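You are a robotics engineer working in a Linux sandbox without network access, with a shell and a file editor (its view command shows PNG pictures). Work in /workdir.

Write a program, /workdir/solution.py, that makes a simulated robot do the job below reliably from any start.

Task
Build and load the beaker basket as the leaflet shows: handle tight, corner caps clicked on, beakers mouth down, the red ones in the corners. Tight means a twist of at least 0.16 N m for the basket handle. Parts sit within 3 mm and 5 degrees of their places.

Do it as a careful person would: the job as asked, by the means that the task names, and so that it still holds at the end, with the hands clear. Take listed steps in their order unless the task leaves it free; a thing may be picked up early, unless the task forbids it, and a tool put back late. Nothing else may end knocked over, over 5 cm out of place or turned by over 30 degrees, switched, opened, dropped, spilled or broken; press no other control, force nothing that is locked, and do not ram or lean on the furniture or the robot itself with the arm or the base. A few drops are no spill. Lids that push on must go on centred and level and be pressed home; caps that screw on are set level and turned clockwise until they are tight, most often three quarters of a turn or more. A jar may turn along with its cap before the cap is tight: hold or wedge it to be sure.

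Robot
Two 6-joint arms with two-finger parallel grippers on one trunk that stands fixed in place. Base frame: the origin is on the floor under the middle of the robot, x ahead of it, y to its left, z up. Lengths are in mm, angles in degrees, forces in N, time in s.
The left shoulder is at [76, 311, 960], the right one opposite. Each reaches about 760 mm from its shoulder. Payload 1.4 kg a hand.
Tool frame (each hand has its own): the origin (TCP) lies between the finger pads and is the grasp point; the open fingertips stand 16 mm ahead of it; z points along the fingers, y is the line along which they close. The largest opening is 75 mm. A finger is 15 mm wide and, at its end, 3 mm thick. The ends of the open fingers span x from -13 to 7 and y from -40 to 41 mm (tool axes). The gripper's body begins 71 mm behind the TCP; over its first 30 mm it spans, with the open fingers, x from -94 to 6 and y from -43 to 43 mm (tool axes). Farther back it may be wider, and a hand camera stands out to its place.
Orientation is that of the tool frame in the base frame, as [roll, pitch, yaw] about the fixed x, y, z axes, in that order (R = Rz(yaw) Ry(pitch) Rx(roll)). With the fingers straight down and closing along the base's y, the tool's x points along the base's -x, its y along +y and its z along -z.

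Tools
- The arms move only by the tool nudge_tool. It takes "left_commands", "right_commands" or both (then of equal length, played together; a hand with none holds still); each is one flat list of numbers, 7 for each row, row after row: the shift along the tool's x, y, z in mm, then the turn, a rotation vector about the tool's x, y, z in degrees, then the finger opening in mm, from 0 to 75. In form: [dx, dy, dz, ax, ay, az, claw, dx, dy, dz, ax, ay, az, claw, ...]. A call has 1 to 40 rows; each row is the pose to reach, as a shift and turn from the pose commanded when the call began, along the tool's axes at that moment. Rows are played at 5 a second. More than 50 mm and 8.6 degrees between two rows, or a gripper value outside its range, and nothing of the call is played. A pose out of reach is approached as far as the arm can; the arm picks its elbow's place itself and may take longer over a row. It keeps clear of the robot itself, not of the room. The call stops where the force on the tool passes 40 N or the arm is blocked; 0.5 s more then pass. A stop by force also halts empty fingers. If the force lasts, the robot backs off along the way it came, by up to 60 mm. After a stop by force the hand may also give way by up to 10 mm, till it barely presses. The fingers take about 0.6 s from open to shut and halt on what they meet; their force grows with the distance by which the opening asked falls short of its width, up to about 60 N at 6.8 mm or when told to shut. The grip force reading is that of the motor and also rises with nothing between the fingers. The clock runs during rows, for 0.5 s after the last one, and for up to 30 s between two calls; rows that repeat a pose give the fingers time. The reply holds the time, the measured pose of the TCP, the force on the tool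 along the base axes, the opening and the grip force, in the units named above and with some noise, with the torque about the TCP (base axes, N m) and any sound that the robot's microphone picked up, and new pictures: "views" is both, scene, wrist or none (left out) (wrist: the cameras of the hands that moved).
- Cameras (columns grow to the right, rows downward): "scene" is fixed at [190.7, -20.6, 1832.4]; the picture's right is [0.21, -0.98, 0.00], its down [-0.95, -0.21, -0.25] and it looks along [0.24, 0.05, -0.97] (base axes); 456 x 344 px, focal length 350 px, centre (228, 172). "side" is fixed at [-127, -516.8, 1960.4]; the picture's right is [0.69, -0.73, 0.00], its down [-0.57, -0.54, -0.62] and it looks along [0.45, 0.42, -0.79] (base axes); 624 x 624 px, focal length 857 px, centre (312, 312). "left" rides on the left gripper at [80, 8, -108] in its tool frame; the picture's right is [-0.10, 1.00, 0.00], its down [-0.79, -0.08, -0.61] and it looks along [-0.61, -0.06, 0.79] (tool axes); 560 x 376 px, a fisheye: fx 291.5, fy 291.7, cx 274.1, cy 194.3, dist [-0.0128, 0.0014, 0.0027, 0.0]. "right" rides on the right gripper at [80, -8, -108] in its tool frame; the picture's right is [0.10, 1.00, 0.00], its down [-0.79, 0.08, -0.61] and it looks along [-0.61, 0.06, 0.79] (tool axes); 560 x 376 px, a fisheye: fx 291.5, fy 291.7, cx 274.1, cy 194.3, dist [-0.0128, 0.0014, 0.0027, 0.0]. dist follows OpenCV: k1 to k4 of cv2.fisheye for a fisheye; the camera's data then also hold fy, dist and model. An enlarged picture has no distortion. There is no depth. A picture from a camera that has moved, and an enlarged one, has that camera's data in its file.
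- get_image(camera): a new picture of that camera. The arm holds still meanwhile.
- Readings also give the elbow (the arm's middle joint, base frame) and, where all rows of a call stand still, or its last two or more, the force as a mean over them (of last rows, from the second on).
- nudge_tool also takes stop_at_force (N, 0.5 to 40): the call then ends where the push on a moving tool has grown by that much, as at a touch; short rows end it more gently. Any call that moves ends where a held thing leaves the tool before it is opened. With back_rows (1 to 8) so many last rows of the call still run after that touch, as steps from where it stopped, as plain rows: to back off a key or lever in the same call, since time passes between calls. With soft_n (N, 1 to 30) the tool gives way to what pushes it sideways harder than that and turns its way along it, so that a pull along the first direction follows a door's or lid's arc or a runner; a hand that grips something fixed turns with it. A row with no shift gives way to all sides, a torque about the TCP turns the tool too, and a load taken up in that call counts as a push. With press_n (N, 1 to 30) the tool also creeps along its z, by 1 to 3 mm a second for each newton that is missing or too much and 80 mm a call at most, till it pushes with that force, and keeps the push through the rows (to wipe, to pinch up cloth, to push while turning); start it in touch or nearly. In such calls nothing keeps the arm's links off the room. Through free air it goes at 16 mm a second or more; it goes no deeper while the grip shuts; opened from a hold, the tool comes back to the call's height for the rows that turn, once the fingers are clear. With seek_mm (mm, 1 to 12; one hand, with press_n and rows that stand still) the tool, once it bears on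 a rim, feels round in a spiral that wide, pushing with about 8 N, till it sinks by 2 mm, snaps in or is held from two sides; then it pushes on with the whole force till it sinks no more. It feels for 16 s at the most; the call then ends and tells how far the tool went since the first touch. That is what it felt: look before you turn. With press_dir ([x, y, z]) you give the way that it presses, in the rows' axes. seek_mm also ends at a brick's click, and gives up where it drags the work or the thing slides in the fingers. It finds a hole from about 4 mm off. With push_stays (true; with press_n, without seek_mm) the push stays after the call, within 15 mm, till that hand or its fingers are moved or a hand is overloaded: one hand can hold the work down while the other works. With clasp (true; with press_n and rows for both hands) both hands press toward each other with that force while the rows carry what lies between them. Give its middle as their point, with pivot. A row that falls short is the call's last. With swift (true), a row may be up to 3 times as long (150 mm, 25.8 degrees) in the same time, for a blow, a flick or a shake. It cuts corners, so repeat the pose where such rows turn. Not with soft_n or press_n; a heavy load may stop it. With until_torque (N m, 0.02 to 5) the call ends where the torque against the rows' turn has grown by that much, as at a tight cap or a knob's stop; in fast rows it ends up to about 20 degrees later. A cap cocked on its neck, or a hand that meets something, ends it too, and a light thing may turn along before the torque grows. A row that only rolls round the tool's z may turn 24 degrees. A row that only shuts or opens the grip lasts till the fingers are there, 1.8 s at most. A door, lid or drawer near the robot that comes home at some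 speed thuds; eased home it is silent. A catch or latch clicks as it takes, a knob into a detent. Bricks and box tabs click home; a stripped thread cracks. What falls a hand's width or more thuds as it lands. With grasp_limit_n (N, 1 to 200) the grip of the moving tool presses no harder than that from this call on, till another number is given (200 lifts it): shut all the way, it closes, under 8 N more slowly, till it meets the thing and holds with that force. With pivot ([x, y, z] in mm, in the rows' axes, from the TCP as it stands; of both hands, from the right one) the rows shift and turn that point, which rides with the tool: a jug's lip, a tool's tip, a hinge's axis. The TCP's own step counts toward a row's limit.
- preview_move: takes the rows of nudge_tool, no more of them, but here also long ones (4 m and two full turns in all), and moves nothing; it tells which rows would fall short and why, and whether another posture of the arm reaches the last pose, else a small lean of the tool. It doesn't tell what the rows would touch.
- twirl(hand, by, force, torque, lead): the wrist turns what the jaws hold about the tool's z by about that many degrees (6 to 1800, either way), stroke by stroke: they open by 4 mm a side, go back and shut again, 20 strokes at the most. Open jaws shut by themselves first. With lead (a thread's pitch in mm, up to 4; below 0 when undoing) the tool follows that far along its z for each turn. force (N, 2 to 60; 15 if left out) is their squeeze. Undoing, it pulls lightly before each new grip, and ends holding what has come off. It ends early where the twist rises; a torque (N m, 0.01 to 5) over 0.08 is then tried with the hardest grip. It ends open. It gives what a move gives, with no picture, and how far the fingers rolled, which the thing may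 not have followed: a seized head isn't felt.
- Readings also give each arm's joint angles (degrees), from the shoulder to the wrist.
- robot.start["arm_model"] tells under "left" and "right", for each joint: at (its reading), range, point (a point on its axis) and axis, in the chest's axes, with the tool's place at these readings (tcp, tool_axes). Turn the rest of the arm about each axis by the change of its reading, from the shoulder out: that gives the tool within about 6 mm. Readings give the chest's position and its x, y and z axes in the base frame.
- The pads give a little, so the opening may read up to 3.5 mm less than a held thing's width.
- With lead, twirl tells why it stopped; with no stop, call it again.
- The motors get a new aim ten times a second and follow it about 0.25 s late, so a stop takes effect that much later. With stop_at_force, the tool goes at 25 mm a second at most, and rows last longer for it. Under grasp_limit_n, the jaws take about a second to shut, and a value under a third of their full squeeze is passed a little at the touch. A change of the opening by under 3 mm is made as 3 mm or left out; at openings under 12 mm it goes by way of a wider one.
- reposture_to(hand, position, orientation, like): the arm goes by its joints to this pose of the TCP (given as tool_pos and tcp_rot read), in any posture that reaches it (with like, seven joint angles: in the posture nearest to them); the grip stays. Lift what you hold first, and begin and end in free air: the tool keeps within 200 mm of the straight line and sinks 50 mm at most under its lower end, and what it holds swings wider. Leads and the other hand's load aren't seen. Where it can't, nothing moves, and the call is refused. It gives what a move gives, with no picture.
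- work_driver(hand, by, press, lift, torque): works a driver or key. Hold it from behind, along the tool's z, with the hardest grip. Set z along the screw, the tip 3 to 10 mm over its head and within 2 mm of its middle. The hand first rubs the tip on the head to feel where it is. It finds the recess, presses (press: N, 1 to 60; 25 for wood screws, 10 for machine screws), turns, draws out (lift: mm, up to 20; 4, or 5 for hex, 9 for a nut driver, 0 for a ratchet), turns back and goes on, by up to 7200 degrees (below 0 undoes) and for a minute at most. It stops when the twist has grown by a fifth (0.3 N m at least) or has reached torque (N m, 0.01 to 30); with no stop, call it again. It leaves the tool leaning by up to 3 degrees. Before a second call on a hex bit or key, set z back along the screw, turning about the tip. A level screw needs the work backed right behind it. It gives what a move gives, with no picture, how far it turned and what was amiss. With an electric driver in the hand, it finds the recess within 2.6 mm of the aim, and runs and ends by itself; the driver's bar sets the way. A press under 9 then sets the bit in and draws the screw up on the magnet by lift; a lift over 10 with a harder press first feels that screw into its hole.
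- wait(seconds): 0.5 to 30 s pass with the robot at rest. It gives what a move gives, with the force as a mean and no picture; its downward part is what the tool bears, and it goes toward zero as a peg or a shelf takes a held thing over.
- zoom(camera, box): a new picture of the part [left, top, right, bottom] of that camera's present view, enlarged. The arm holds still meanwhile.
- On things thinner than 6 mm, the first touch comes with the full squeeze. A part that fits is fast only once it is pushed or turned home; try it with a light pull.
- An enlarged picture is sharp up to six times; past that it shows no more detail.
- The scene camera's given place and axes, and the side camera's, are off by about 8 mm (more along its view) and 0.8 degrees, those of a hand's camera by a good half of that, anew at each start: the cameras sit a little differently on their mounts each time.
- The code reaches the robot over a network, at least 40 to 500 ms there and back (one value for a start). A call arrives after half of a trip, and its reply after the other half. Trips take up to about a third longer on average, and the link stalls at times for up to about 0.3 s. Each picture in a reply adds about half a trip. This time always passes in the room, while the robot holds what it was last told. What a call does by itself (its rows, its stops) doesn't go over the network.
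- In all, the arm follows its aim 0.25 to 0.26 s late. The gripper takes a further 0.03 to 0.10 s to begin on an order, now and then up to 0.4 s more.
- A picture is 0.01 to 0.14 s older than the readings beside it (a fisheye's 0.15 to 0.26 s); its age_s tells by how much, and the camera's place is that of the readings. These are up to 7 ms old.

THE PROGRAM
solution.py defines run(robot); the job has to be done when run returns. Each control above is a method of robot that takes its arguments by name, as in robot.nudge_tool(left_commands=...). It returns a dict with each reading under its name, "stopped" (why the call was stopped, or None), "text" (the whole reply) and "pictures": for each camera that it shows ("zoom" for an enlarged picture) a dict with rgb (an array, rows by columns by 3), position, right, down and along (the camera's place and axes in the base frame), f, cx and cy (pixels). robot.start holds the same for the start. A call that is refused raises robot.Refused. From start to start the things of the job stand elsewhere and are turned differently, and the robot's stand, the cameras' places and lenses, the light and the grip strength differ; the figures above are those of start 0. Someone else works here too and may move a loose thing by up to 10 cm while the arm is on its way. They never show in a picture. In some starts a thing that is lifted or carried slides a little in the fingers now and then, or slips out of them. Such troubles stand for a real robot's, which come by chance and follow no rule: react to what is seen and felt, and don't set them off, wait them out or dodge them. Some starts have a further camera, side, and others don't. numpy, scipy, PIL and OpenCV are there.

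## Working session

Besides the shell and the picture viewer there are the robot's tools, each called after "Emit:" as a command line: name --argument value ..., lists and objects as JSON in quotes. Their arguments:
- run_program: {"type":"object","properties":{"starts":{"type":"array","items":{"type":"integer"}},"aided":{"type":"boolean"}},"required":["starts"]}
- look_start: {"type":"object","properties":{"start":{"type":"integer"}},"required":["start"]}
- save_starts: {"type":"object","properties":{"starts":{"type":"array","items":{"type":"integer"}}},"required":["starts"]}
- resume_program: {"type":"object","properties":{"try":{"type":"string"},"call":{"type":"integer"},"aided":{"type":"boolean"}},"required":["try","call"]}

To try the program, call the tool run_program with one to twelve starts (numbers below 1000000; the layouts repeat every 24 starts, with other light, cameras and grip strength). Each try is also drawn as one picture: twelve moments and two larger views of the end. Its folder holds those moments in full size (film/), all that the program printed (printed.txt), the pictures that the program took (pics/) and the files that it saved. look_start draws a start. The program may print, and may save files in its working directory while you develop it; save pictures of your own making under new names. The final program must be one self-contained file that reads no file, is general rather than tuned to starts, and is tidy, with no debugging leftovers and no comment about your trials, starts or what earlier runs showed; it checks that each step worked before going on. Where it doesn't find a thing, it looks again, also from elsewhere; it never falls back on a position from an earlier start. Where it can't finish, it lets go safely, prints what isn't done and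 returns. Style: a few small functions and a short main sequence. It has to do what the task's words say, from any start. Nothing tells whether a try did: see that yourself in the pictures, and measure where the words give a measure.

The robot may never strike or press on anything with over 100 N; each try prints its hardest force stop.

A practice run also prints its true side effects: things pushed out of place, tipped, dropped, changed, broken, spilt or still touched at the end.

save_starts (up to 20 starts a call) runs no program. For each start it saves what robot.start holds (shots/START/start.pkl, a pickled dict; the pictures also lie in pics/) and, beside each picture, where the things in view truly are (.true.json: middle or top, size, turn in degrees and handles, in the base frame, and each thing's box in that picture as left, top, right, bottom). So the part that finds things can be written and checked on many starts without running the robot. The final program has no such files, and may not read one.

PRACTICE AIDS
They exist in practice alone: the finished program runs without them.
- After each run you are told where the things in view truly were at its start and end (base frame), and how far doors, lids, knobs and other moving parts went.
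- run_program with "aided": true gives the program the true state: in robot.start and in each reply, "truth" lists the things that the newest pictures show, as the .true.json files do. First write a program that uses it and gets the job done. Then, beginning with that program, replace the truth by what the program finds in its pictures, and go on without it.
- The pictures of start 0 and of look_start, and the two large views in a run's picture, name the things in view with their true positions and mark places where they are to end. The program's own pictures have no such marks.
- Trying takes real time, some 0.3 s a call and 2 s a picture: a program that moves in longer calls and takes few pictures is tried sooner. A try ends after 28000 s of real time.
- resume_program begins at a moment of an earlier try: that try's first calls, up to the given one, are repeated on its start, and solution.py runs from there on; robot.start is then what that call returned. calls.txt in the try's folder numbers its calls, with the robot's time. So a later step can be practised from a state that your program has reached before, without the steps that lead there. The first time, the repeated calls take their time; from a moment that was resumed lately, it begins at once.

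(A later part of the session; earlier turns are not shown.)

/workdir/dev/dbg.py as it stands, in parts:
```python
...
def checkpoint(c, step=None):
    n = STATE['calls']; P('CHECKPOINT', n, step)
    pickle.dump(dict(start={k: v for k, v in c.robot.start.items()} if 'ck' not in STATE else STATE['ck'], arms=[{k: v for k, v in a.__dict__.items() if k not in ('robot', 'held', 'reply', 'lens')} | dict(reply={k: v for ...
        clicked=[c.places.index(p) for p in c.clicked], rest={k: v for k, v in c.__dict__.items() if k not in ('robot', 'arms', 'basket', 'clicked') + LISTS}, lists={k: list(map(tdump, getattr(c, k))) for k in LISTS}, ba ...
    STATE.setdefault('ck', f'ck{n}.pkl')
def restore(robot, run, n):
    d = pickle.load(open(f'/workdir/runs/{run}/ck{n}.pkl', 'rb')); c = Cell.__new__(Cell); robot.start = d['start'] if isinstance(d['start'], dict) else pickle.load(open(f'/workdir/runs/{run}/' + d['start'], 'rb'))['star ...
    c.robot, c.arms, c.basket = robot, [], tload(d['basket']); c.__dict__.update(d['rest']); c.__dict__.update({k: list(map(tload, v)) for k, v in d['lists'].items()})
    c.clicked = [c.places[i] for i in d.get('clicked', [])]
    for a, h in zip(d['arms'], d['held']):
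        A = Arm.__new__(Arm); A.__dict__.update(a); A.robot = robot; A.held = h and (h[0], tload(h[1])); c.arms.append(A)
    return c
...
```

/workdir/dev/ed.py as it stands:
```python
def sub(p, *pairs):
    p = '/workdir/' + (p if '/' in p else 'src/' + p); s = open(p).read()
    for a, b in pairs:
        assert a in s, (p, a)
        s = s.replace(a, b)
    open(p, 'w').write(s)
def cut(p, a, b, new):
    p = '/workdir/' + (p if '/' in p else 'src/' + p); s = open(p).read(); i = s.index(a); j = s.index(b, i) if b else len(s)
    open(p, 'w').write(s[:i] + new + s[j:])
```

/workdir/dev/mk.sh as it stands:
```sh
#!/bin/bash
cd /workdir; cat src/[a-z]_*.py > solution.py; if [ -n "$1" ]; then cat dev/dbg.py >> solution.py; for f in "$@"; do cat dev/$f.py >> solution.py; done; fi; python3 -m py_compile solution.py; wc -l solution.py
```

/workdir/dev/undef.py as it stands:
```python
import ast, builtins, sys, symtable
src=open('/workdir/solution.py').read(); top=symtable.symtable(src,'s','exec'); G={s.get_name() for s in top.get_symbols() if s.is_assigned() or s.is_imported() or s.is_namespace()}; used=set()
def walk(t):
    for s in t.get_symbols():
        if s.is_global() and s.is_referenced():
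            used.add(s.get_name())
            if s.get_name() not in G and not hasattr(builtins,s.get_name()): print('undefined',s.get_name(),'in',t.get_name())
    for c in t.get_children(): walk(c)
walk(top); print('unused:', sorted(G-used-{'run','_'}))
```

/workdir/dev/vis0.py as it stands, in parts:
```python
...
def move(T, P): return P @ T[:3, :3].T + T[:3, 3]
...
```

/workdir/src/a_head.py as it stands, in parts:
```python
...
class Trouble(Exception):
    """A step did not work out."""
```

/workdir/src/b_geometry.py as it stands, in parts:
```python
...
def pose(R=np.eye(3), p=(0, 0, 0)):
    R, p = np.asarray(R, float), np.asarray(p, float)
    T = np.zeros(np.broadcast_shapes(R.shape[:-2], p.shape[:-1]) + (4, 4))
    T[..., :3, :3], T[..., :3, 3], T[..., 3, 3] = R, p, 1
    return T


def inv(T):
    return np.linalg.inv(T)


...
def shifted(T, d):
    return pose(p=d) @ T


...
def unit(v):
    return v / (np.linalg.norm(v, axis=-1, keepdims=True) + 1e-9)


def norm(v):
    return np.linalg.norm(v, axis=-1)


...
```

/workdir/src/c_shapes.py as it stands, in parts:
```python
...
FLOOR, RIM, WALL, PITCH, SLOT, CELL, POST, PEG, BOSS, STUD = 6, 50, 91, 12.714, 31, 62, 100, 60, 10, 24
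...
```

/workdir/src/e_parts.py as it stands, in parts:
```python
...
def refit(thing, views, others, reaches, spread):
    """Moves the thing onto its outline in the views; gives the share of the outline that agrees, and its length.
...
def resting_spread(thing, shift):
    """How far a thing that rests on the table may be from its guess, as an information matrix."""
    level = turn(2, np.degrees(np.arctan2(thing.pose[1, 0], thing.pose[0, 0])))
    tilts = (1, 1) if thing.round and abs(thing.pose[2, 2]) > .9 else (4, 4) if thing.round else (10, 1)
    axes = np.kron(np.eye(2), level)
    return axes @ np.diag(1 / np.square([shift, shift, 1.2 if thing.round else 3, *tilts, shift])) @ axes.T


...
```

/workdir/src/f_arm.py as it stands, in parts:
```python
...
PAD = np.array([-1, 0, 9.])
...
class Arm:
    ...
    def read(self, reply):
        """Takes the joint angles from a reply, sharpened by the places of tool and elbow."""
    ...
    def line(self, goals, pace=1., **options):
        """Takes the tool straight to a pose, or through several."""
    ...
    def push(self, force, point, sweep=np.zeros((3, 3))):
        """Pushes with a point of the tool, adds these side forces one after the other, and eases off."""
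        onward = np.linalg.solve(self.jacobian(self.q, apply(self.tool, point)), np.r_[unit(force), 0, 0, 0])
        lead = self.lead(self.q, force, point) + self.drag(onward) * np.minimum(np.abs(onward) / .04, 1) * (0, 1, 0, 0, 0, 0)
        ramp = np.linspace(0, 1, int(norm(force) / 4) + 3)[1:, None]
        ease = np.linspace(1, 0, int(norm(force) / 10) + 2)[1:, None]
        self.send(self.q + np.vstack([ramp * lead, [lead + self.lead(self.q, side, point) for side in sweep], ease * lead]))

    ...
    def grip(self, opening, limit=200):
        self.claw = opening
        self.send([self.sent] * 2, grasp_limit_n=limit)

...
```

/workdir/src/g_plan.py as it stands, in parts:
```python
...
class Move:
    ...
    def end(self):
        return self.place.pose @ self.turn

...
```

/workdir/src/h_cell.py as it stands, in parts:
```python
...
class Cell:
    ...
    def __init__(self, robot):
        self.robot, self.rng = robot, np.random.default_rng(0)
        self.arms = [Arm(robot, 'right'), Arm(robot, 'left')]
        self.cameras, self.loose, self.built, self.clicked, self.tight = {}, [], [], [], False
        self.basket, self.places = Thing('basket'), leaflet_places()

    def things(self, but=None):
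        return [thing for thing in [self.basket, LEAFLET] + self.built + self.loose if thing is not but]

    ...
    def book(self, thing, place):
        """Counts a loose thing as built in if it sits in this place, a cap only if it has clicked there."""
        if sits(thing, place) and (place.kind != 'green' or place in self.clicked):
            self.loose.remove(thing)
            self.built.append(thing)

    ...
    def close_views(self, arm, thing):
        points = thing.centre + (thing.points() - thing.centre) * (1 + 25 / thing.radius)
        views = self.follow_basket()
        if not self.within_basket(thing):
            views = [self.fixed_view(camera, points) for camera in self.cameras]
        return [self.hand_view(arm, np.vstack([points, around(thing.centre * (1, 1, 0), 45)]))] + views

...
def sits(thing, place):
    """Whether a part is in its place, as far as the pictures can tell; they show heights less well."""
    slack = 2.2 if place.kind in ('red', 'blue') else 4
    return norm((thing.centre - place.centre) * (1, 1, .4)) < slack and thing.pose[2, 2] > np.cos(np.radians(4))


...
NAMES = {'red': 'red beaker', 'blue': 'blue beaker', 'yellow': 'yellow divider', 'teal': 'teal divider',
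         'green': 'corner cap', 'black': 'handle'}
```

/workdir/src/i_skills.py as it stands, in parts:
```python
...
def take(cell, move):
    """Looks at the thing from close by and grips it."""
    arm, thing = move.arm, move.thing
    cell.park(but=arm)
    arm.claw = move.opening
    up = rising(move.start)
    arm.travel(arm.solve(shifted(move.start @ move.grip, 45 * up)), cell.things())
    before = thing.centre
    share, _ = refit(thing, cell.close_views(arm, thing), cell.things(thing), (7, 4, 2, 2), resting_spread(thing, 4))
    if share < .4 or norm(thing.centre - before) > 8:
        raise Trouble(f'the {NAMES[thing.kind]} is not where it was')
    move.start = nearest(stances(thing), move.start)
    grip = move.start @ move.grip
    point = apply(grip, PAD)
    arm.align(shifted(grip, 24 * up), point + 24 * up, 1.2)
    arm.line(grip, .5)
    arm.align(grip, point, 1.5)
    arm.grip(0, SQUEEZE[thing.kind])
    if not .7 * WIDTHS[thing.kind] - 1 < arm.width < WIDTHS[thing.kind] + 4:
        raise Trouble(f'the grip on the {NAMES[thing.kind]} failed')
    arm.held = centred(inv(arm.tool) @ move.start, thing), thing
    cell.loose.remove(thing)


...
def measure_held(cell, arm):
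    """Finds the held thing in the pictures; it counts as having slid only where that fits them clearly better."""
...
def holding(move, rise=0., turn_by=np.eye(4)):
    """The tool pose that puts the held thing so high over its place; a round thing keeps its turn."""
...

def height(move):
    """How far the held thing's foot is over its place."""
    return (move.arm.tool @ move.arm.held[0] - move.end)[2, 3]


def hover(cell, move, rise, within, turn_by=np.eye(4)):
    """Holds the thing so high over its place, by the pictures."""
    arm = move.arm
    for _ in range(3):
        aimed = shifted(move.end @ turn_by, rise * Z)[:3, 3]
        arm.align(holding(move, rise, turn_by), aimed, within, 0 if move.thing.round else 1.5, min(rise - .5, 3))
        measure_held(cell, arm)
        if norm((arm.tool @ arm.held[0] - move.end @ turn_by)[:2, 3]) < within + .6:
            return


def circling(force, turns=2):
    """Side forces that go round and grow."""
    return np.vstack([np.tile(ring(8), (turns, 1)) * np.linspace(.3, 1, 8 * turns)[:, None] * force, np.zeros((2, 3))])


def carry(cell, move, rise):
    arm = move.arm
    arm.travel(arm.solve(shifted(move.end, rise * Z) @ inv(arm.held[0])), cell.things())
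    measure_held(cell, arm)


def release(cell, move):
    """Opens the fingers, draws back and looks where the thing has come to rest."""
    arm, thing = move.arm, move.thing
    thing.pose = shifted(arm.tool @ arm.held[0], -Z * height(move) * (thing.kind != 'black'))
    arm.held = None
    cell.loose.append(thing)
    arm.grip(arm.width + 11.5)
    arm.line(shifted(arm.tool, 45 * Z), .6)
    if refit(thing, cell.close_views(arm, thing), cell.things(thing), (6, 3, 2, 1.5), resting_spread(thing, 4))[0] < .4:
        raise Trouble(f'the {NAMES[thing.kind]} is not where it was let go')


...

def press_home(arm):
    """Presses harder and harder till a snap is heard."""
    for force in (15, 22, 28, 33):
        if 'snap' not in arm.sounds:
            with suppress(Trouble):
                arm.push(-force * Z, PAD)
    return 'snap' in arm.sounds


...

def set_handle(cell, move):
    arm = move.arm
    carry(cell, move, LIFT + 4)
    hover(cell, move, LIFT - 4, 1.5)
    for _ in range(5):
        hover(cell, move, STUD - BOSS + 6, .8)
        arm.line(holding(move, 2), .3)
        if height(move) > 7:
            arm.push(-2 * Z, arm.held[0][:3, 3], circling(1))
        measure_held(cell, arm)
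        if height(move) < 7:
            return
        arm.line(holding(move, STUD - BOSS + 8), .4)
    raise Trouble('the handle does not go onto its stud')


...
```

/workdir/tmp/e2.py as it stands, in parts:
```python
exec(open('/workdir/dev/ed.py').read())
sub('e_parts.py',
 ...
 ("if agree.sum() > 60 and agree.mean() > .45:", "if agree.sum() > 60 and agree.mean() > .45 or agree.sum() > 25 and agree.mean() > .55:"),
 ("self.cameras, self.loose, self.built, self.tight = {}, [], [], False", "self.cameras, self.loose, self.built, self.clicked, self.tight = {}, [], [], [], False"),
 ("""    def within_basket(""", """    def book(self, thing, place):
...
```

```bash
cd /workdir && for r in 021_start0 021_start10 021_start12 021_start4 021_start19; do echo "== $r"; awk '/PLAN green/{p=1} /PLAN (red|blue)/{p=0} p' runs/$r/out.txt | grep -E "PLAN|push|PRINT|STOP|line" | cut -c1-150 | grep -B1 -E "push \[-0. -0. -2|PLAN|snap" | grep -v "^--" | awk '{$1=$1};1' | head -32; done
```

```text
== 021_start0
591.8 PLAN green [ 97.41 -99.01 50. ] right from [-140.44 -11.69 9.68] tilt 40 cost 4.9 at [ 0. 0. 12.5] rooms [13.02 7.02] open 40.0 q [
638.8 line [ 98.07 -99.18 56.72] err [ 0.65 -0.17 2.73 0.16 -0.41 -0.03]
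643.5 push [-0. -0. -2.] [ 98.07 -99.18 56.72] -> [ 97.25 -98.68 51.63] F
647.0 push [ -0. -0. -15.] [ 97.09 -98.6 51.44] -> [ 97.46 -99.05 49.89] F snap
650.2 line [ 96.63 -98.87 103.79] err [-1.16 -0.42 -5.25 -0.15 0.24 -0.01]
650.2 PLAN green [ 97.52 100.78 50. ] left from [-170.15 -113.4 9.09] tilt 35 cost 4.2 at [ 0. 0. 12.5] rooms [13. 6.63] open 40.0 q [ 5
690.2 line [ 98.35 100.42 53.93] err [ 0.84 -0.36 -0.06 -0.24 -0.31 -0.02]
695.0 push [-0. -0. -2.] [ 98.35 100.42 53.93] -> [ 98.71 100.14 51.39] F
698.5 push [ -0. -0. -15.] [ 98.74 100.14 51.22] -> [ 98.47 100.69 49.74] F snap
701.7 line [ 95.8 101.12 102.41] err [-2.08 0.89 -4.04 0.01 0.25 0.05]
701.7 PLAN green [-103.69 -98. 50. ] right from [-157.7 -251.38 9.27] tilt 5 cost 2.4 at [ 0. 0. 12.5] rooms [12.99 8.5 ] open 40.0 q
735.6 line [-103.65 -98.21 55.32] err [ 0.04 -0.21 1.32 -0.02 -0.07 0.11]
740.4 push [-0. -0. -2.] [-103.65 -98.21 55.32] -> [-103.56 -98.28 55.38] F
774.0 line [-106.02 -98.71 54.68] err [-0.19 0.57 0.68 0.05 -0.24 0.27]
778.7 push [-0. -0. -2.] [-106.02 -98.71 54.68] -> [-106.2 -98.28 54.69] F
805.6 line [-101.34 -96.22 55.06] err [ 0.21 0.48 1.06 0.16 -0.17 0.01]
810.4 push [-0. -0. -2.] [-101.34 -96.22 55.06] -> [-104.1 -99.87 49.27] F
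842.6 line [-99.66 -99.44 53.62] err [ 0.74 0.15 -0.37 0.18 -0.34 0.1 ]
847.4 push [-0. -0. -2.] [-99.66 -99.44 53.62] -> [-103.18 -103.61 47.4 ] F
872.0 line [ -97.05 -101.05 54.05] err [ 0.09 -0.32 0.05 0.18 -0.12 -0.07]
876.8 push [-0. -0. -2.] [ -97.05 -101.05 54.05] -> [-100.49 -104.44 46.81] F
911.5 line [ -94.28 -100.37 55.42] err [ 1.89 1.9 1.43 0.22 -0.37 0.23]
916.3 push [-0. -0. -2.] [ -94.28 -100.37 55.42] -> [ -97.49 -103.59 49.37] F
939.2 line [-90.22 -98.65 54.33] err [-0.21 1.59 0.33 0.17 0.01 0.31]
944.0 push [-0. -0. -2.] [-90.22 -98.65 54.33] -> [ -92.76 -101.92 48.75] F
967.2 line [-89.24 -99.77 54.8 ] err [ 1.44 2.46 0.81 0.25 -0.18 0.35]
972.0 push [-0. -0. -2.] [-89.24 -99.77 54.8 ] -> [ -90.36 -103.26 49.68] F
1005.2 line [ -87.93 -101.38 54.19] err [ 0.13 0.79 0.19 0.17 -0.08 0.15]
1010.0 push [-0. -0. -2.] [ -87.93 -101.38 54.19] -> [ -90.44 -104.23 48.92] F
1049.6 line [ -88.25 -102.99 54.22] err [-0.16 0.23 0.22 -0.01 -0.02 0.22]
1054.4 push [-0. -0. -2.] [ -88.25 -102.99 54.22] -> [ -90.6 -106.27 48.85] F
1082.7 line [-80.21 -98.59 53.5 ] err [-0.07 0.53 -0.5 0.34 -0. 0.36]
== 021_start10
120.1 PLAN green [-153.45 107.72 0. ] RELAY right from [ 156.34 -108.27 8.92] tilt 45 cost 11.9 at [ 0. 0. 12.5] rooms [ 6.88 25. ] open
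168.0 line [-152.9 107.44 55.32] err [-0.63 -1.36 -4.39 -0.19 0.06 0.02]
168.0 PLAN yellow [ 0. 31. 6.] right from [ 65.39 -188.01 32.56] tilt 35 cost 3.6 at [ 0. 0. 42.] rooms [12.79 23.14] open 24.0 q [19. 41. 95.
212.8 line [-2.83 29.69 92.99] err [-0.98 -1.01 -4.81 -0.11 0.19 -0.04]
212.8 PLAN yellow [ -1.01 -30.49 6. ] right from [ 65.26 -152.31 31.99] tilt 25 cost 2.6 at [ 0. 0. 42.] rooms [12.82 23.53] open 24.0 q [22.
254.5 line [ -2.64 -29.76 91.54] err [-0.86 -0.07 -4.75 -0.28 0.28 0.02]
254.5 PLAN teal [29.88 0.63 6. ] right from [ 67.08 -260.55 32. ] tilt 40 cost 5.8 at [ 0. 0. 42.] rooms [12.91 8.1 ] open 24.0 q [ 10. 36
302.4 line [30.12 -1.47 95.06] err [ 0.49 0.15 -3.51 -0.13 0.14 -0.03]
302.4 PLAN teal [-32.12 0.4 6. ] right from [ 66.79 -224.69 31.51] tilt 25 cost 3.1 at [ 0. 0. 42.] rooms [12.7 14.23] open 24.0 q [14. 4
348.2 line [-31.91 -0.45 87.4 ] err [-0.07 -0.28 -3.32 -0.03 -0.03 -0.05]
348.2 PLAN black [-1.12 0.51 10. ] left from [ -83.79 -198.06 15.06] tilt -60 cost 8.9 at [ 0. 0. 95.] rooms [ 6.54 11.95] open 44.0 q [ 44. 6
694.1 line [ 0.2 1.42 144.61] err [ 0.71 -0.27 -3.12 0.14 0.29 0. ]
694.1 PLAN green [ 98.86 -97.43 50. ] right from [-153.19 106.72 9.45] tilt 40 cost 4.7 at [ 0. 0. 12.5] rooms [13.01 7.07] open 40.0 q [
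742.4 line [ 99.54 -97.69 54.49] err [ 0.68 -0.26 0.48 -0.02 0.27 -0.03]
747.3 push [-0. -0. -2.] [ 99.54 -97.69 54.49] -> [ 98.73 -98.15 52.05] F
751.3 push [ -0. -0. -15.] [ 98.49 -97.82 51.94] -> [ 98.74 -97.7 50.3 ] F snap
754.5 line [ 97.25 -98.72 105.04] err [-0.23 -0.86 -3.98 -0.05 -0. -0.02]
754.5 PLAN green [ 97.96 102.56 50. ] left from [-165.43 -124.38 8.75] tilt 35 cost 4.2 at [ 0. 0. 12.5] rooms [12.99 6.49] open 40.0 q [ 5
797.0 line [ 97.9 103.13 53.19] err [-0.07 0.57 -0.81 -0.07 0.02 0.06]
801.9 push [-0. -0. -2.] [ 97.9 103.13 53.19] -> [ 98.15 103.44 51.92] F
806.0 push [ -0. -0. -15.] [ 97.86 103.3 51.85] -> [ 97.58 103.18 50.63] F snap
809.3 line [ 96.9 102.85 103.05] err [ 0.55 -0.33 -2.22 0.01 0.13 -0.01]
809.3 PLAN green [-101.14 -98.33 50. ] right from [ -46.64 -293.33 9.51] tilt 5 cost 2.4 at [ 0. 0. 12.5] rooms [12.98 8.5 ] open 40.0 q
843.3 line [-100.45 -98.88 56.82] err [ 0.67 -0.55 2.82 0.09 -0.4 -0.04]
848.2 push [-0. -0. -2.] [-100.45 -98.88 56.82] -> [-100.62 -99.24 53.97] F
851.9 push [ -0. -0. -15.] [-101.33 -98.56 53.93] -> [-101.26 -98.5 51.35] F
855.1 push [ -0. -0. -22.] [-101.26 -98.5 51.35] -> [-101.07 -98.21 49.61] F snap
858.5 line [-100.29 -97.6 105.16] err [-0.23 0.47 -2.84 -0.1 0.08 0.12]
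858.5 PLAN green [-102.03 101.67 50. ] left from [-138.07 46.07 8.65] tilt 15 cost 2.8 at [ 0. 0. 12.5] rooms [12.2 8.07] open 40.0 q
898.7 line [-101.71 101.21 51.63] err [ 0.32 -0.46 -2.37 -0.23 0.15 0.41]
903.6 push [-0. -0. -2.] [-101.71 101.21 51.63] -> [-101.5 101.31 50.74] F
907.3 push [ -0. -0. -15.] [-101.28 100.85 50.62] -> [-101.19 100.6 49.36] F snap
== 021_start12
737.4 PLAN green [ 99.39 -100.69 50. ] right from [ -59.49 -241.25 9.03] tilt 35 cost 4.3 at [ 0. 0. 12.5] rooms [13. 6.54] open 40.0 q
775.0 line [ 97.99 -100.45 54.28] err [-1.4 0.24 0.28 -0.08 -0.03 0.07]
780.0 push [-0. -0. -2.] [ 97.99 -100.45 54.28] -> [ 98.75 -100.53 52.61] F
784.6 push [ -0. -0. -15.] [ 98.78 -100.09 52.05] -> [ 99.27 -102.33 51.08] F snap
788.1 line [ 97.62 -102.67 109.84] err [-0.42 0.34 1.58 0.03 -0.22 0.11]
788.1 PLAN green [99.49 99.31 50. ] left from [-154.59 -118.25 9.12] tilt 40 cost 5.3 at [ 0. 0. 12.5] rooms [13. 4.84] open 40.0 q [61. 4
837.7 line [ 99.34 100.34 56.19] err [-0.14 1.03 2.19 0.17 0.12 -0.22]
842.7 push [-0. -0. -2.] [ 99.34 100.34 56.19] -> [ 98.36 100.1 54.92] F
847.4 push [ -0. -0. -15.] [ 98.38 100.31 54.68] -> [ 94.95 102.08 47.74] F snap
851.1 line [ 98.41 99.63 104.83] err [ 3.12 -1.89 -0.61 -0.31 -0.43 0. ]
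851.1 PLAN green [-101.2 -101.25 50. ] right from [-167.74 -23.19 10.21] tilt 5 cost 2.4 at [ 0. 0. 12.5] rooms [13. 8.5] open 40.0 q [
871.5 line [-167.81 -25.83 116.19] err [ 0.96 -0.02 0.07 -0.05 0.1 0.1 ]
900.6 PLAN green [-101.2 -101.25 50. ] right from [ -73.1 -180.45 9.35] tilt 5 cost 2.4 at [ 0. 0. 12.5] rooms [12.99 8.5 ] open 40.0 q
939.4 line [-101.36 -101.48 53.11] err [-0.16 -0.22 -0.89 0.01 0.05 -0.08]
944.4 push [-0. -0. -2.] [-101.36 -101.48 53.11] -> [-101.37 -101.13 51.83] F
948.5 push [ -0. -0. -15.] [-101.42 -101.09 51.85] -> [-101.23 -101.02 50.46] F snap
952.1 line [ -99.32 -100.29 105.46] err [ 0.37 0.2 0.38 0.09 -0.11 -0.08]
952.1 PLAN green [-103.42 98.73 50. ] left from [-155.81 36.56 9.49] tilt 5 cost 2.4 at [ 0. 0. 12.5] rooms [12.94 8.5 ] open 40.0 q [
992.2 line [-101.28 98.06 57.32] err [ 2.11 -0.64 3.34 -0.4 -0.61 0.19]
997.2 push [-0. -0. -2.] [-101.28 98.06 57.32] -> [-101.06 98.18 57.49] F
1013.2 line [-104.08 99.71 57.4 ] err [ 1.26 -0.64 3.4 0.26 -0.07 -0.03]
1018.2 push [-0. -0. -2.] [-104.08 99.71 57.4 ] -> [-104.22 99.47 57.43] F
1030.0 line [-99.84 95.47 57.41] err [ 1.62 -1.63 3.44 -0.41 -0.6 -0.08]
1035.0 push [-0. -0. -2.] [-99.84 95.47 57.41] -> [-100.11 94.85 57.66] F
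1045.3 line [-102.81 97.44 54.99] err [ 0.61 -1.28 1. -0.29 -0.13 0.04]
1050.3 push [-0. -0. -2.] [-102.81 97.44 54.99] -> [-103.03 97.34 50.93] F
1054.6 push [ -0. -0. -15.] [-104.1 97.27 50.71] -> [-103.86 97.82 49.81] F
1058.0 push [ -0. -0. -22.] [-103.86 97.82 49.81] -> [-103.59 97.55 48.86] F snap
== 021_start4
687.7 PLAN green [ 96.55 -99.53 50. ] right from [-138.63 -49.18 8.81] tilt 40 cost 5.0 at [ 0. 0. 12.5] rooms [13.01 7.03] open 40.0 q [
725.8 line [ 94.83 -99.33 55.58] err [ 0.71 0.26 1.58 0.13 -0.38 0.01]
730.8 push [-0. -0. -2.] [ 94.83 -99.33 55.58] -> [ 94.49 -99.53 51.71] F
735.3 push [ -0. -0. -15.] [ 94.39 -99.6 51.45] -> [ 94.68 -99.31 50.29] F snap
738.9 line [ 93.64 -99.19 102.9 ] err [ 0.47 -0.17 -3.7 -0.06 0.11 -0.06]
738.9 PLAN green [ 95.91 100.4 50. ] left from [-137.36 -118.93 8.6 ] tilt 35 cost 4.8 at [ 0. 0. 12.5] rooms [10.11 6.67] open 40.0 q [ 5
793.7 line [97.58 99.01 59.15] err [ 1.6 -1.37 5.18 -0.11 -0.82 -0.05]
798.6 push [-0. -0. -2.] [97.58 99.01 59.15] -> [98.07 99.29 59.33] F
812.4 line [96.73 99.12 58.87] err [ 3.21 -0.77 4.92 -0.33 -0.82 0.03]
817.4 push [-0. -0. -2.] [96.73 99.12 58.87] -> [97.08 99.02 59. ] F
832.7 line [99.19 99.93 58.66] err [ 0.77 -0.9 4.68 -0.24 -0.76 -0.05]
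837.7 push [-0. -0. -2.] [99.19 99.93 58.66] -> [ 99.4 100.77 57.9 ] F
847.9 line [ 96.84 100.3 58.61] err [ 0.88 -0.08 4.62 -0.26 -0.63 0.05]
852.9 push [-0. -0. -2.] [ 96.84 100.3 58.61] -> [ 97.04 100.13 58.66] F
868.5 line [98.15 99.4 57.06] err [ 2.21 -0.98 3.1 -0.3 -0.66 0.02]
873.4 push [-0. -0. -2.] [98.15 99.4 57.06] -> [98.32 99.99 53.54] F
877.9 push [ -0. -0. -15.] [ 98.07 100.08 53.45] -> [ 96.15 101.28 49.15] F snap
881.5 line [ 95.93 100.14 103.03] err [-0.18 0.1 -3.64 0.05 0.1 -0.05]
881.5 PLAN green [-106.9 -98.68 50. ] right from [ -84.9 -287.27 9.36] tilt 5 cost 2.4 at [ 0. 0. 12.5] rooms [12.99 8.5 ] open 40.0 q
914.0 line [-105.44 -97.62 55.71] err [ 1.46 1.05 1.72 0.21 -0.32 0.07]
918.9 push [-0. -0. -2.] [-105.44 -97.62 55.71] -> [-105.94 -97.95 50.93] F
923.0 push [ -0. -0. -15.] [-105.58 -97.67 50.5 ] -> [-105.22 -97.59 48.33] F snap
926.5 line [-107.97 -97.68 102.6 ] err [-0.07 0.3 -2.56 -0.21 0.31 -0.02]
926.5 PLAN green [-106.58 101.32 50. ] right from [141.09 -88.01 9.39] tilt 35 cost 7.6 at [ 0. 0. 12.5] rooms [7.79 6.59] open 40.0 q [24.
957.9 line [-106.27 101.82 57.46] err [-0.27 0.85 3.46 0.02 0.04 0.08]
962.8 push [-0. -0. -2.] [-106.27 101.82 57.46] -> [-107.23 100.56 51.86] F
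967.3 push [ -0. -0. -15.] [-107.24 100.41 51.76] -> [-107.67 100.89 50.63] F snap
== 021_start19
794.1 PLAN green [ 96.95 -100.52 50. ] right from [-143.87 61.95 8.67] tilt 30 cost 3.9 at [ 0. 0. 12.5] rooms [12.99 7.3 ] open 40.0 q
835.4 line [ 97.01 -100.6 57.99] err [ 0.03 -0.09 3.99 0.08 -0.41 -0.03]
840.5 push [-0. -0. -2.] [ 97.01 -100.6 57.99] -> [ 95.08 -101.19 52.33] F
846.0 push [ -0. -0. -15.] [ 94.83 -101.5 51.86] -> [ 95.39 -101.99 51.55] F
850.2 push [ -0. -0. -22.] [ 95.39 -101.99 51.55] -> [ 94.86 -102.13 50.32] F snap
854.1 line [ 95.27 -101.68 106.24] err [ 0.41 0.07 -2.03 0.03 0.07 0.03]
854.1 PLAN green [96.1 98.84 50. ] left from [-170.93 -100.54 8.26] tilt 45 cost 5.6 at [ 0. 0. 12.5] rooms [12.98 5.32] open 40.0 q [ 59.
910.1 line [98.65 97.17 58.25] err [ 2.51 -1.64 4.29 -0.35 -0.56 -0.01]
915.3 push [-0. -0. -2.] [98.65 97.17 58.25] -> [99.29 97.87 58.33] F
927.8 line [94.61 98.33 56.29] err [ 1.01 -0.52 2.29 -0.02 -0.19 -0. ]
933.0 push [-0. -0. -2.] [94.61 98.33 56.29] -> [ 94.24 100.57 50.58] F
938.8 push [ -0. -0. -15.] [ 93.99 100.46 50.42] -> [ 94.73 100.9 49.59] F snap
942.6 line [ 95.67 101.44 106.88] err [ 1.31 -0.76 -0.35 -0.06 -0.08 0.01]
942.6 PLAN green [-104.62 -101.02 50. ] right from [-154.47 -38.38 8.27] tilt 5 cost 2.5 at [ 0. 0. 12.5] rooms [12.66 8.5 ] open 40.0 q
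996.0 line [-106.34 -102.63 56.78] err [-1.73 -1.6 2.78 -0.17 -0.04 -0.11]
1001.1 push [-0. -0. -2.] [-106.34 -102.63 56.78] -> [-106.3 -102.92 56.96] F
1040.5 line [-107.55 -103.01 57.14] err [-0.73 -0.79 3.15 -0.15 0.26 -0.37]
1045.6 push [-0. -0. -2.] [-107.55 -103.01 57.14] -> [-108.11 -103.09 57.22] F
1056.3 line [ -99.95 -100.11 56.9 ] err [ 2.43 -0.27 2.93 0.03 -0.74 -0.13]
1061.4 push [-0. -0. -2.] [ -99.95 -100.11 56.9 ] -> [-100.48 -100.23 57.09] F
1072.1 line [-106.39 -102.14 56.97] err [-1.76 -1.13 2.97 0.12 0.12 -0.14]
1077.3 push [-0. -0. -2.] [-106.39 -102.14 56.97] -> [-106.53 -102.24 57.22] F
1094.6 line [-105.81 -101.79 57.47] err [-1.2 -0.78 3.46 0.22 -0.16 -0.13]
1099.7 push [-0. -0. -2.] [-105.81 -101.79 57.47] -> [-104. -101.81 52.34] F
1105.0 push [ -0. -0. -15.] [-104.03 -101.7 52.31] -> [-103.81 -101.67 50.96] F
1108.6 push [ -0. -0. -22.] [-103.81 -101.67 50.96] -> [-103.74 -101.03 49.75] F snap
1112.2 line [-105.14 -102.68 103.49] err [-0.53 -0.53 -1.07 -0.08 0.28 -0.07]
1112.2 PLAN green [-104.94 98.98 50. ] right from [141.7 -67.8 8.85] tilt 30 cost 5.3 at [ 0. 0. 12.5] rooms [9.62 7.29] open 40.0 q [18.
1162.7 line [-105.29 98.77 57.26] err [-0.35 -0.22 3.26 0.13 0.02 0.01]
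1167.8 push [-0. -0. -2.] [-105.29 98.77 57.26] -> [-105.79 96.9 52.54] F
1173.0 push [ -0. -0. -15.] [-106.09 97.76 52.01] -> [-106.21 98.2 49.88] F snap
```

```bash
cd /workdir && cat dev/ed.py && cat > tmp/e.py <<'EOF'
exec(open('dev/ed.py').read())
cut('src/i_skills.py', 'def press_home(arm):', 'def set_handle(cell, move):', '''def press_home(move):
    """Presses harder and harder, as long as the cap stays on its peg, till a snap is heard."""
    arm = move.arm
    for force in (12, 17, 22, 27, 32):
        if 'snap' not in arm.sounds and norm(miss(move)[:2]) < 5 and -4.5 < height(move) < 5:
            with suppress(Trouble):
                arm.push(-force * Z, PAD)


def set_cap(cell, move):
    """Wiggles the cap onto its peg and presses it home; where it sticks, the next try aims to the other side."""
    arm, beside = move.arm, np.zeros(3)
    carry(cell, move, 30)
    arm.sounds = ''
    for _ in range(5):
        hover(cell, move, PEG - RIM + 4, .6, pose(p=beside))
        arm.line(holding(move, 4, pose(p=beside)), .3)
        for side, inward in ((2, 0), (3, 1), (3.5, 1.5)):
            if height(move) > 2.5 and norm(miss(move)[:2]) < 4 and 'snap' not in arm.sounds:
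                to_peg = move.end[:3, :3] @ -unit(miss(move) * (1, 1, 0))
                arm.push(-1.5 * side * Z, arm.held[0][:3, 3], circling(side) + inward * to_peg)
        if 'snap' not in arm.sounds:
            measure_held(cell, arm)
            press_home(move)
        if 'snap' in arm.sounds:
            return
        beside = np.clip((beside - miss(move)) * (.7, .7, 0), -2.5, 2.5)
        arm.line(shifted(arm.tool, (PEG - RIM + 7 - height(move)) * Z), .4)
    raise Trouble('the cap does not click on')


''')
sub('src/i_skills.py', ('''def height(move):
    """How far the held thing's foot is over its place."""
    return (move.arm.tool @ move.arm.held[0] - move.end)[2, 3]
''', '''def miss(move):
    """Where the held thing's foot is, seen from its place."""
    return (inv(move.end) @ move.arm.tool @ move.arm.held[0])[:3, 3]


def height(move):
    return (move.end[:3, :3] @ miss(move))[2]
'''),
('''    """Opens the fingers, draws back and looks where the thing has come to rest."""
    arm, thing = move.arm, move.thing
    thing.pose = shifted(arm.tool @ arm.held[0], -Z * height(move) * (thing.kind != 'black'))
    arm.held = None
    cell.loose.append(thing)
    arm.grip(arm.width + 11.5)
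    arm.line(shifted(arm.tool, 45 * Z), .6)
    if refit(thing, cell.close_views(arm, thing), cell.things(thing), (6, 3, 2, 1.5), resting_spread(thing, 4))[0] < .4:
        raise Trouble(f'the {NAMES[thing.kind]} is not where it was let go')
''', '''    """Opens the fingers, draws back and looks where the thing has come to rest; a cap's click is proof enough."""
    arm, thing = move.arm, move.thing
    clicked = thing.kind == 'green' and move.place in cell.places
    thing.pose = move.end if clicked else shifted(arm.tool @ arm.held[0], -Z * height(move) * (thing.kind != 'black'))
    arm.held = None
    (cell.built if clicked else cell.loose).append(thing)
    arm.grip(arm.width + 11.5)
    arm.line(shifted(arm.tool, 45 * Z), .6)
    if not clicked:
        if refit(thing, cell.close_views(arm, thing), cell.things(thing), (6, 3, 2, 1.5), resting_spread(thing, 4))[0] < .4:
            raise Trouble(f'the {NAMES[thing.kind]} is not where it was let go')
        if move.place in cell.places:
            cell.book(thing, move.place)
'''))
sub('src/j_main.py', ('''    release(cell, move)
    if move.place is place:
        cell.book(thing, place)
''', '''    release(cell, move)
'''), ('''    arm, thing = move.arm, move.thing
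    take(cell, move)''', '''    arm = move.arm
    take(cell, move)'''))
sub('src/h_cell.py', ('''self.cameras, self.loose, self.built, self.clicked, self.tight = {}, [], [], [], False''', '''self.cameras, self.loose, self.built, self.tight = {}, [], [], False'''),
('''        """Counts a loose thing as built in if it sits in this place, a cap only if it has clicked there."""
        if sits(thing, place) and (place.kind != 'green' or place in self.clicked):''', '''        """Counts a loose thing as built in if it sits in this place; a cap has to click as well."""
        if sits(thing, place) and place.kind != 'green':'''))
sub('dev/dbg.py', ("clicked=[c.places.index(p) for p in c.clicked], ", ""), ("    c.clicked = [c.places[i] for i in d.get('clicked', [])]\n", ""))
EOF
python3 tmp/e.py && grep -n "miss" src/f_arm.py src/d_views.py | head -3; dev/mk.sh x1 && python3 dev/undef.py
```

```text
def sub(p, *pairs):
    p = '/workdir/' + (p if '/' in p else 'src/' + p); s = open(p).read()
    for a, b in pairs:
        assert a in s, (p, a)
        s = s.replace(a, b)
    open(p, 'w').write(s)
def cut(p, a, b, new):
    p = '/workdir/' + (p if '/' in p else 'src/' + p); s = open(p).read(); i = s.index(a); j = s.index(b, i) if b else len(s)
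    open(p, 'w').write(s[:i] + new + s[j:])
src/f_arm.py:61:        miss = np.r_[reply[self.side + '_tool_pos'] - T[:3, 3], reply[self.side + '_elbow'] - points[2]]
src/f_arm.py:62:        q += np.linalg.solve(J @ J.T + 9 * np.eye(6), J @ (miss - np.tile(self.foot, 2)))
src/f_arm.py:110:        def misses(model):
1750 solution.py
unused: ['VIEWS', 'restore']
```

```bash
cd /workdir && sed -i 's/\bmiss(move)/foot(move)/g' src/i_skills.py && dev/mk.sh x1 && python3 dev/undef.py; grep -h "cpu" runs/021_*/out.txt; free -m; df -h /workdir | tail -1; du -sh runs
```

```text
1750 solution.py
unused: ['VIEWS', 'restore']
1590.7 cpu 80.407110171 MB 210 wall 3490.112798690796
1713.2 cpu 139.209304641 MB 201 wall 3279.4390885829926
1485.2 cpu 87.137167262 MB 212 wall 2768.576292514801
1433.7 cpu 128.003293431 MB 187 wall 2748.6978046894073
1772.0 cpu 102.649962555 MB 312 wall 4010.956306219101
1955.6 cpu 114.935119838 MB 204 wall 3536.0820710659027
1415.8 cpu 112.10248898 MB 185 wall 2651.7219502925873
1460.8 cpu 94.804918791 MB 203 wall 2829.614441871643
1440.2 cpu 141.734023921 MB 275 wall 2705.442579984665
1812.7 cpu 117.132471213 MB 211 wall 3196.471868991852
               total        used        free      shared  buff/cache   available
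Mem:            3984         339        3702          13         134        3645
Swap:              0           0           0
/dev/vda        252G   11G   72G  13% /
8.3G	runs
```

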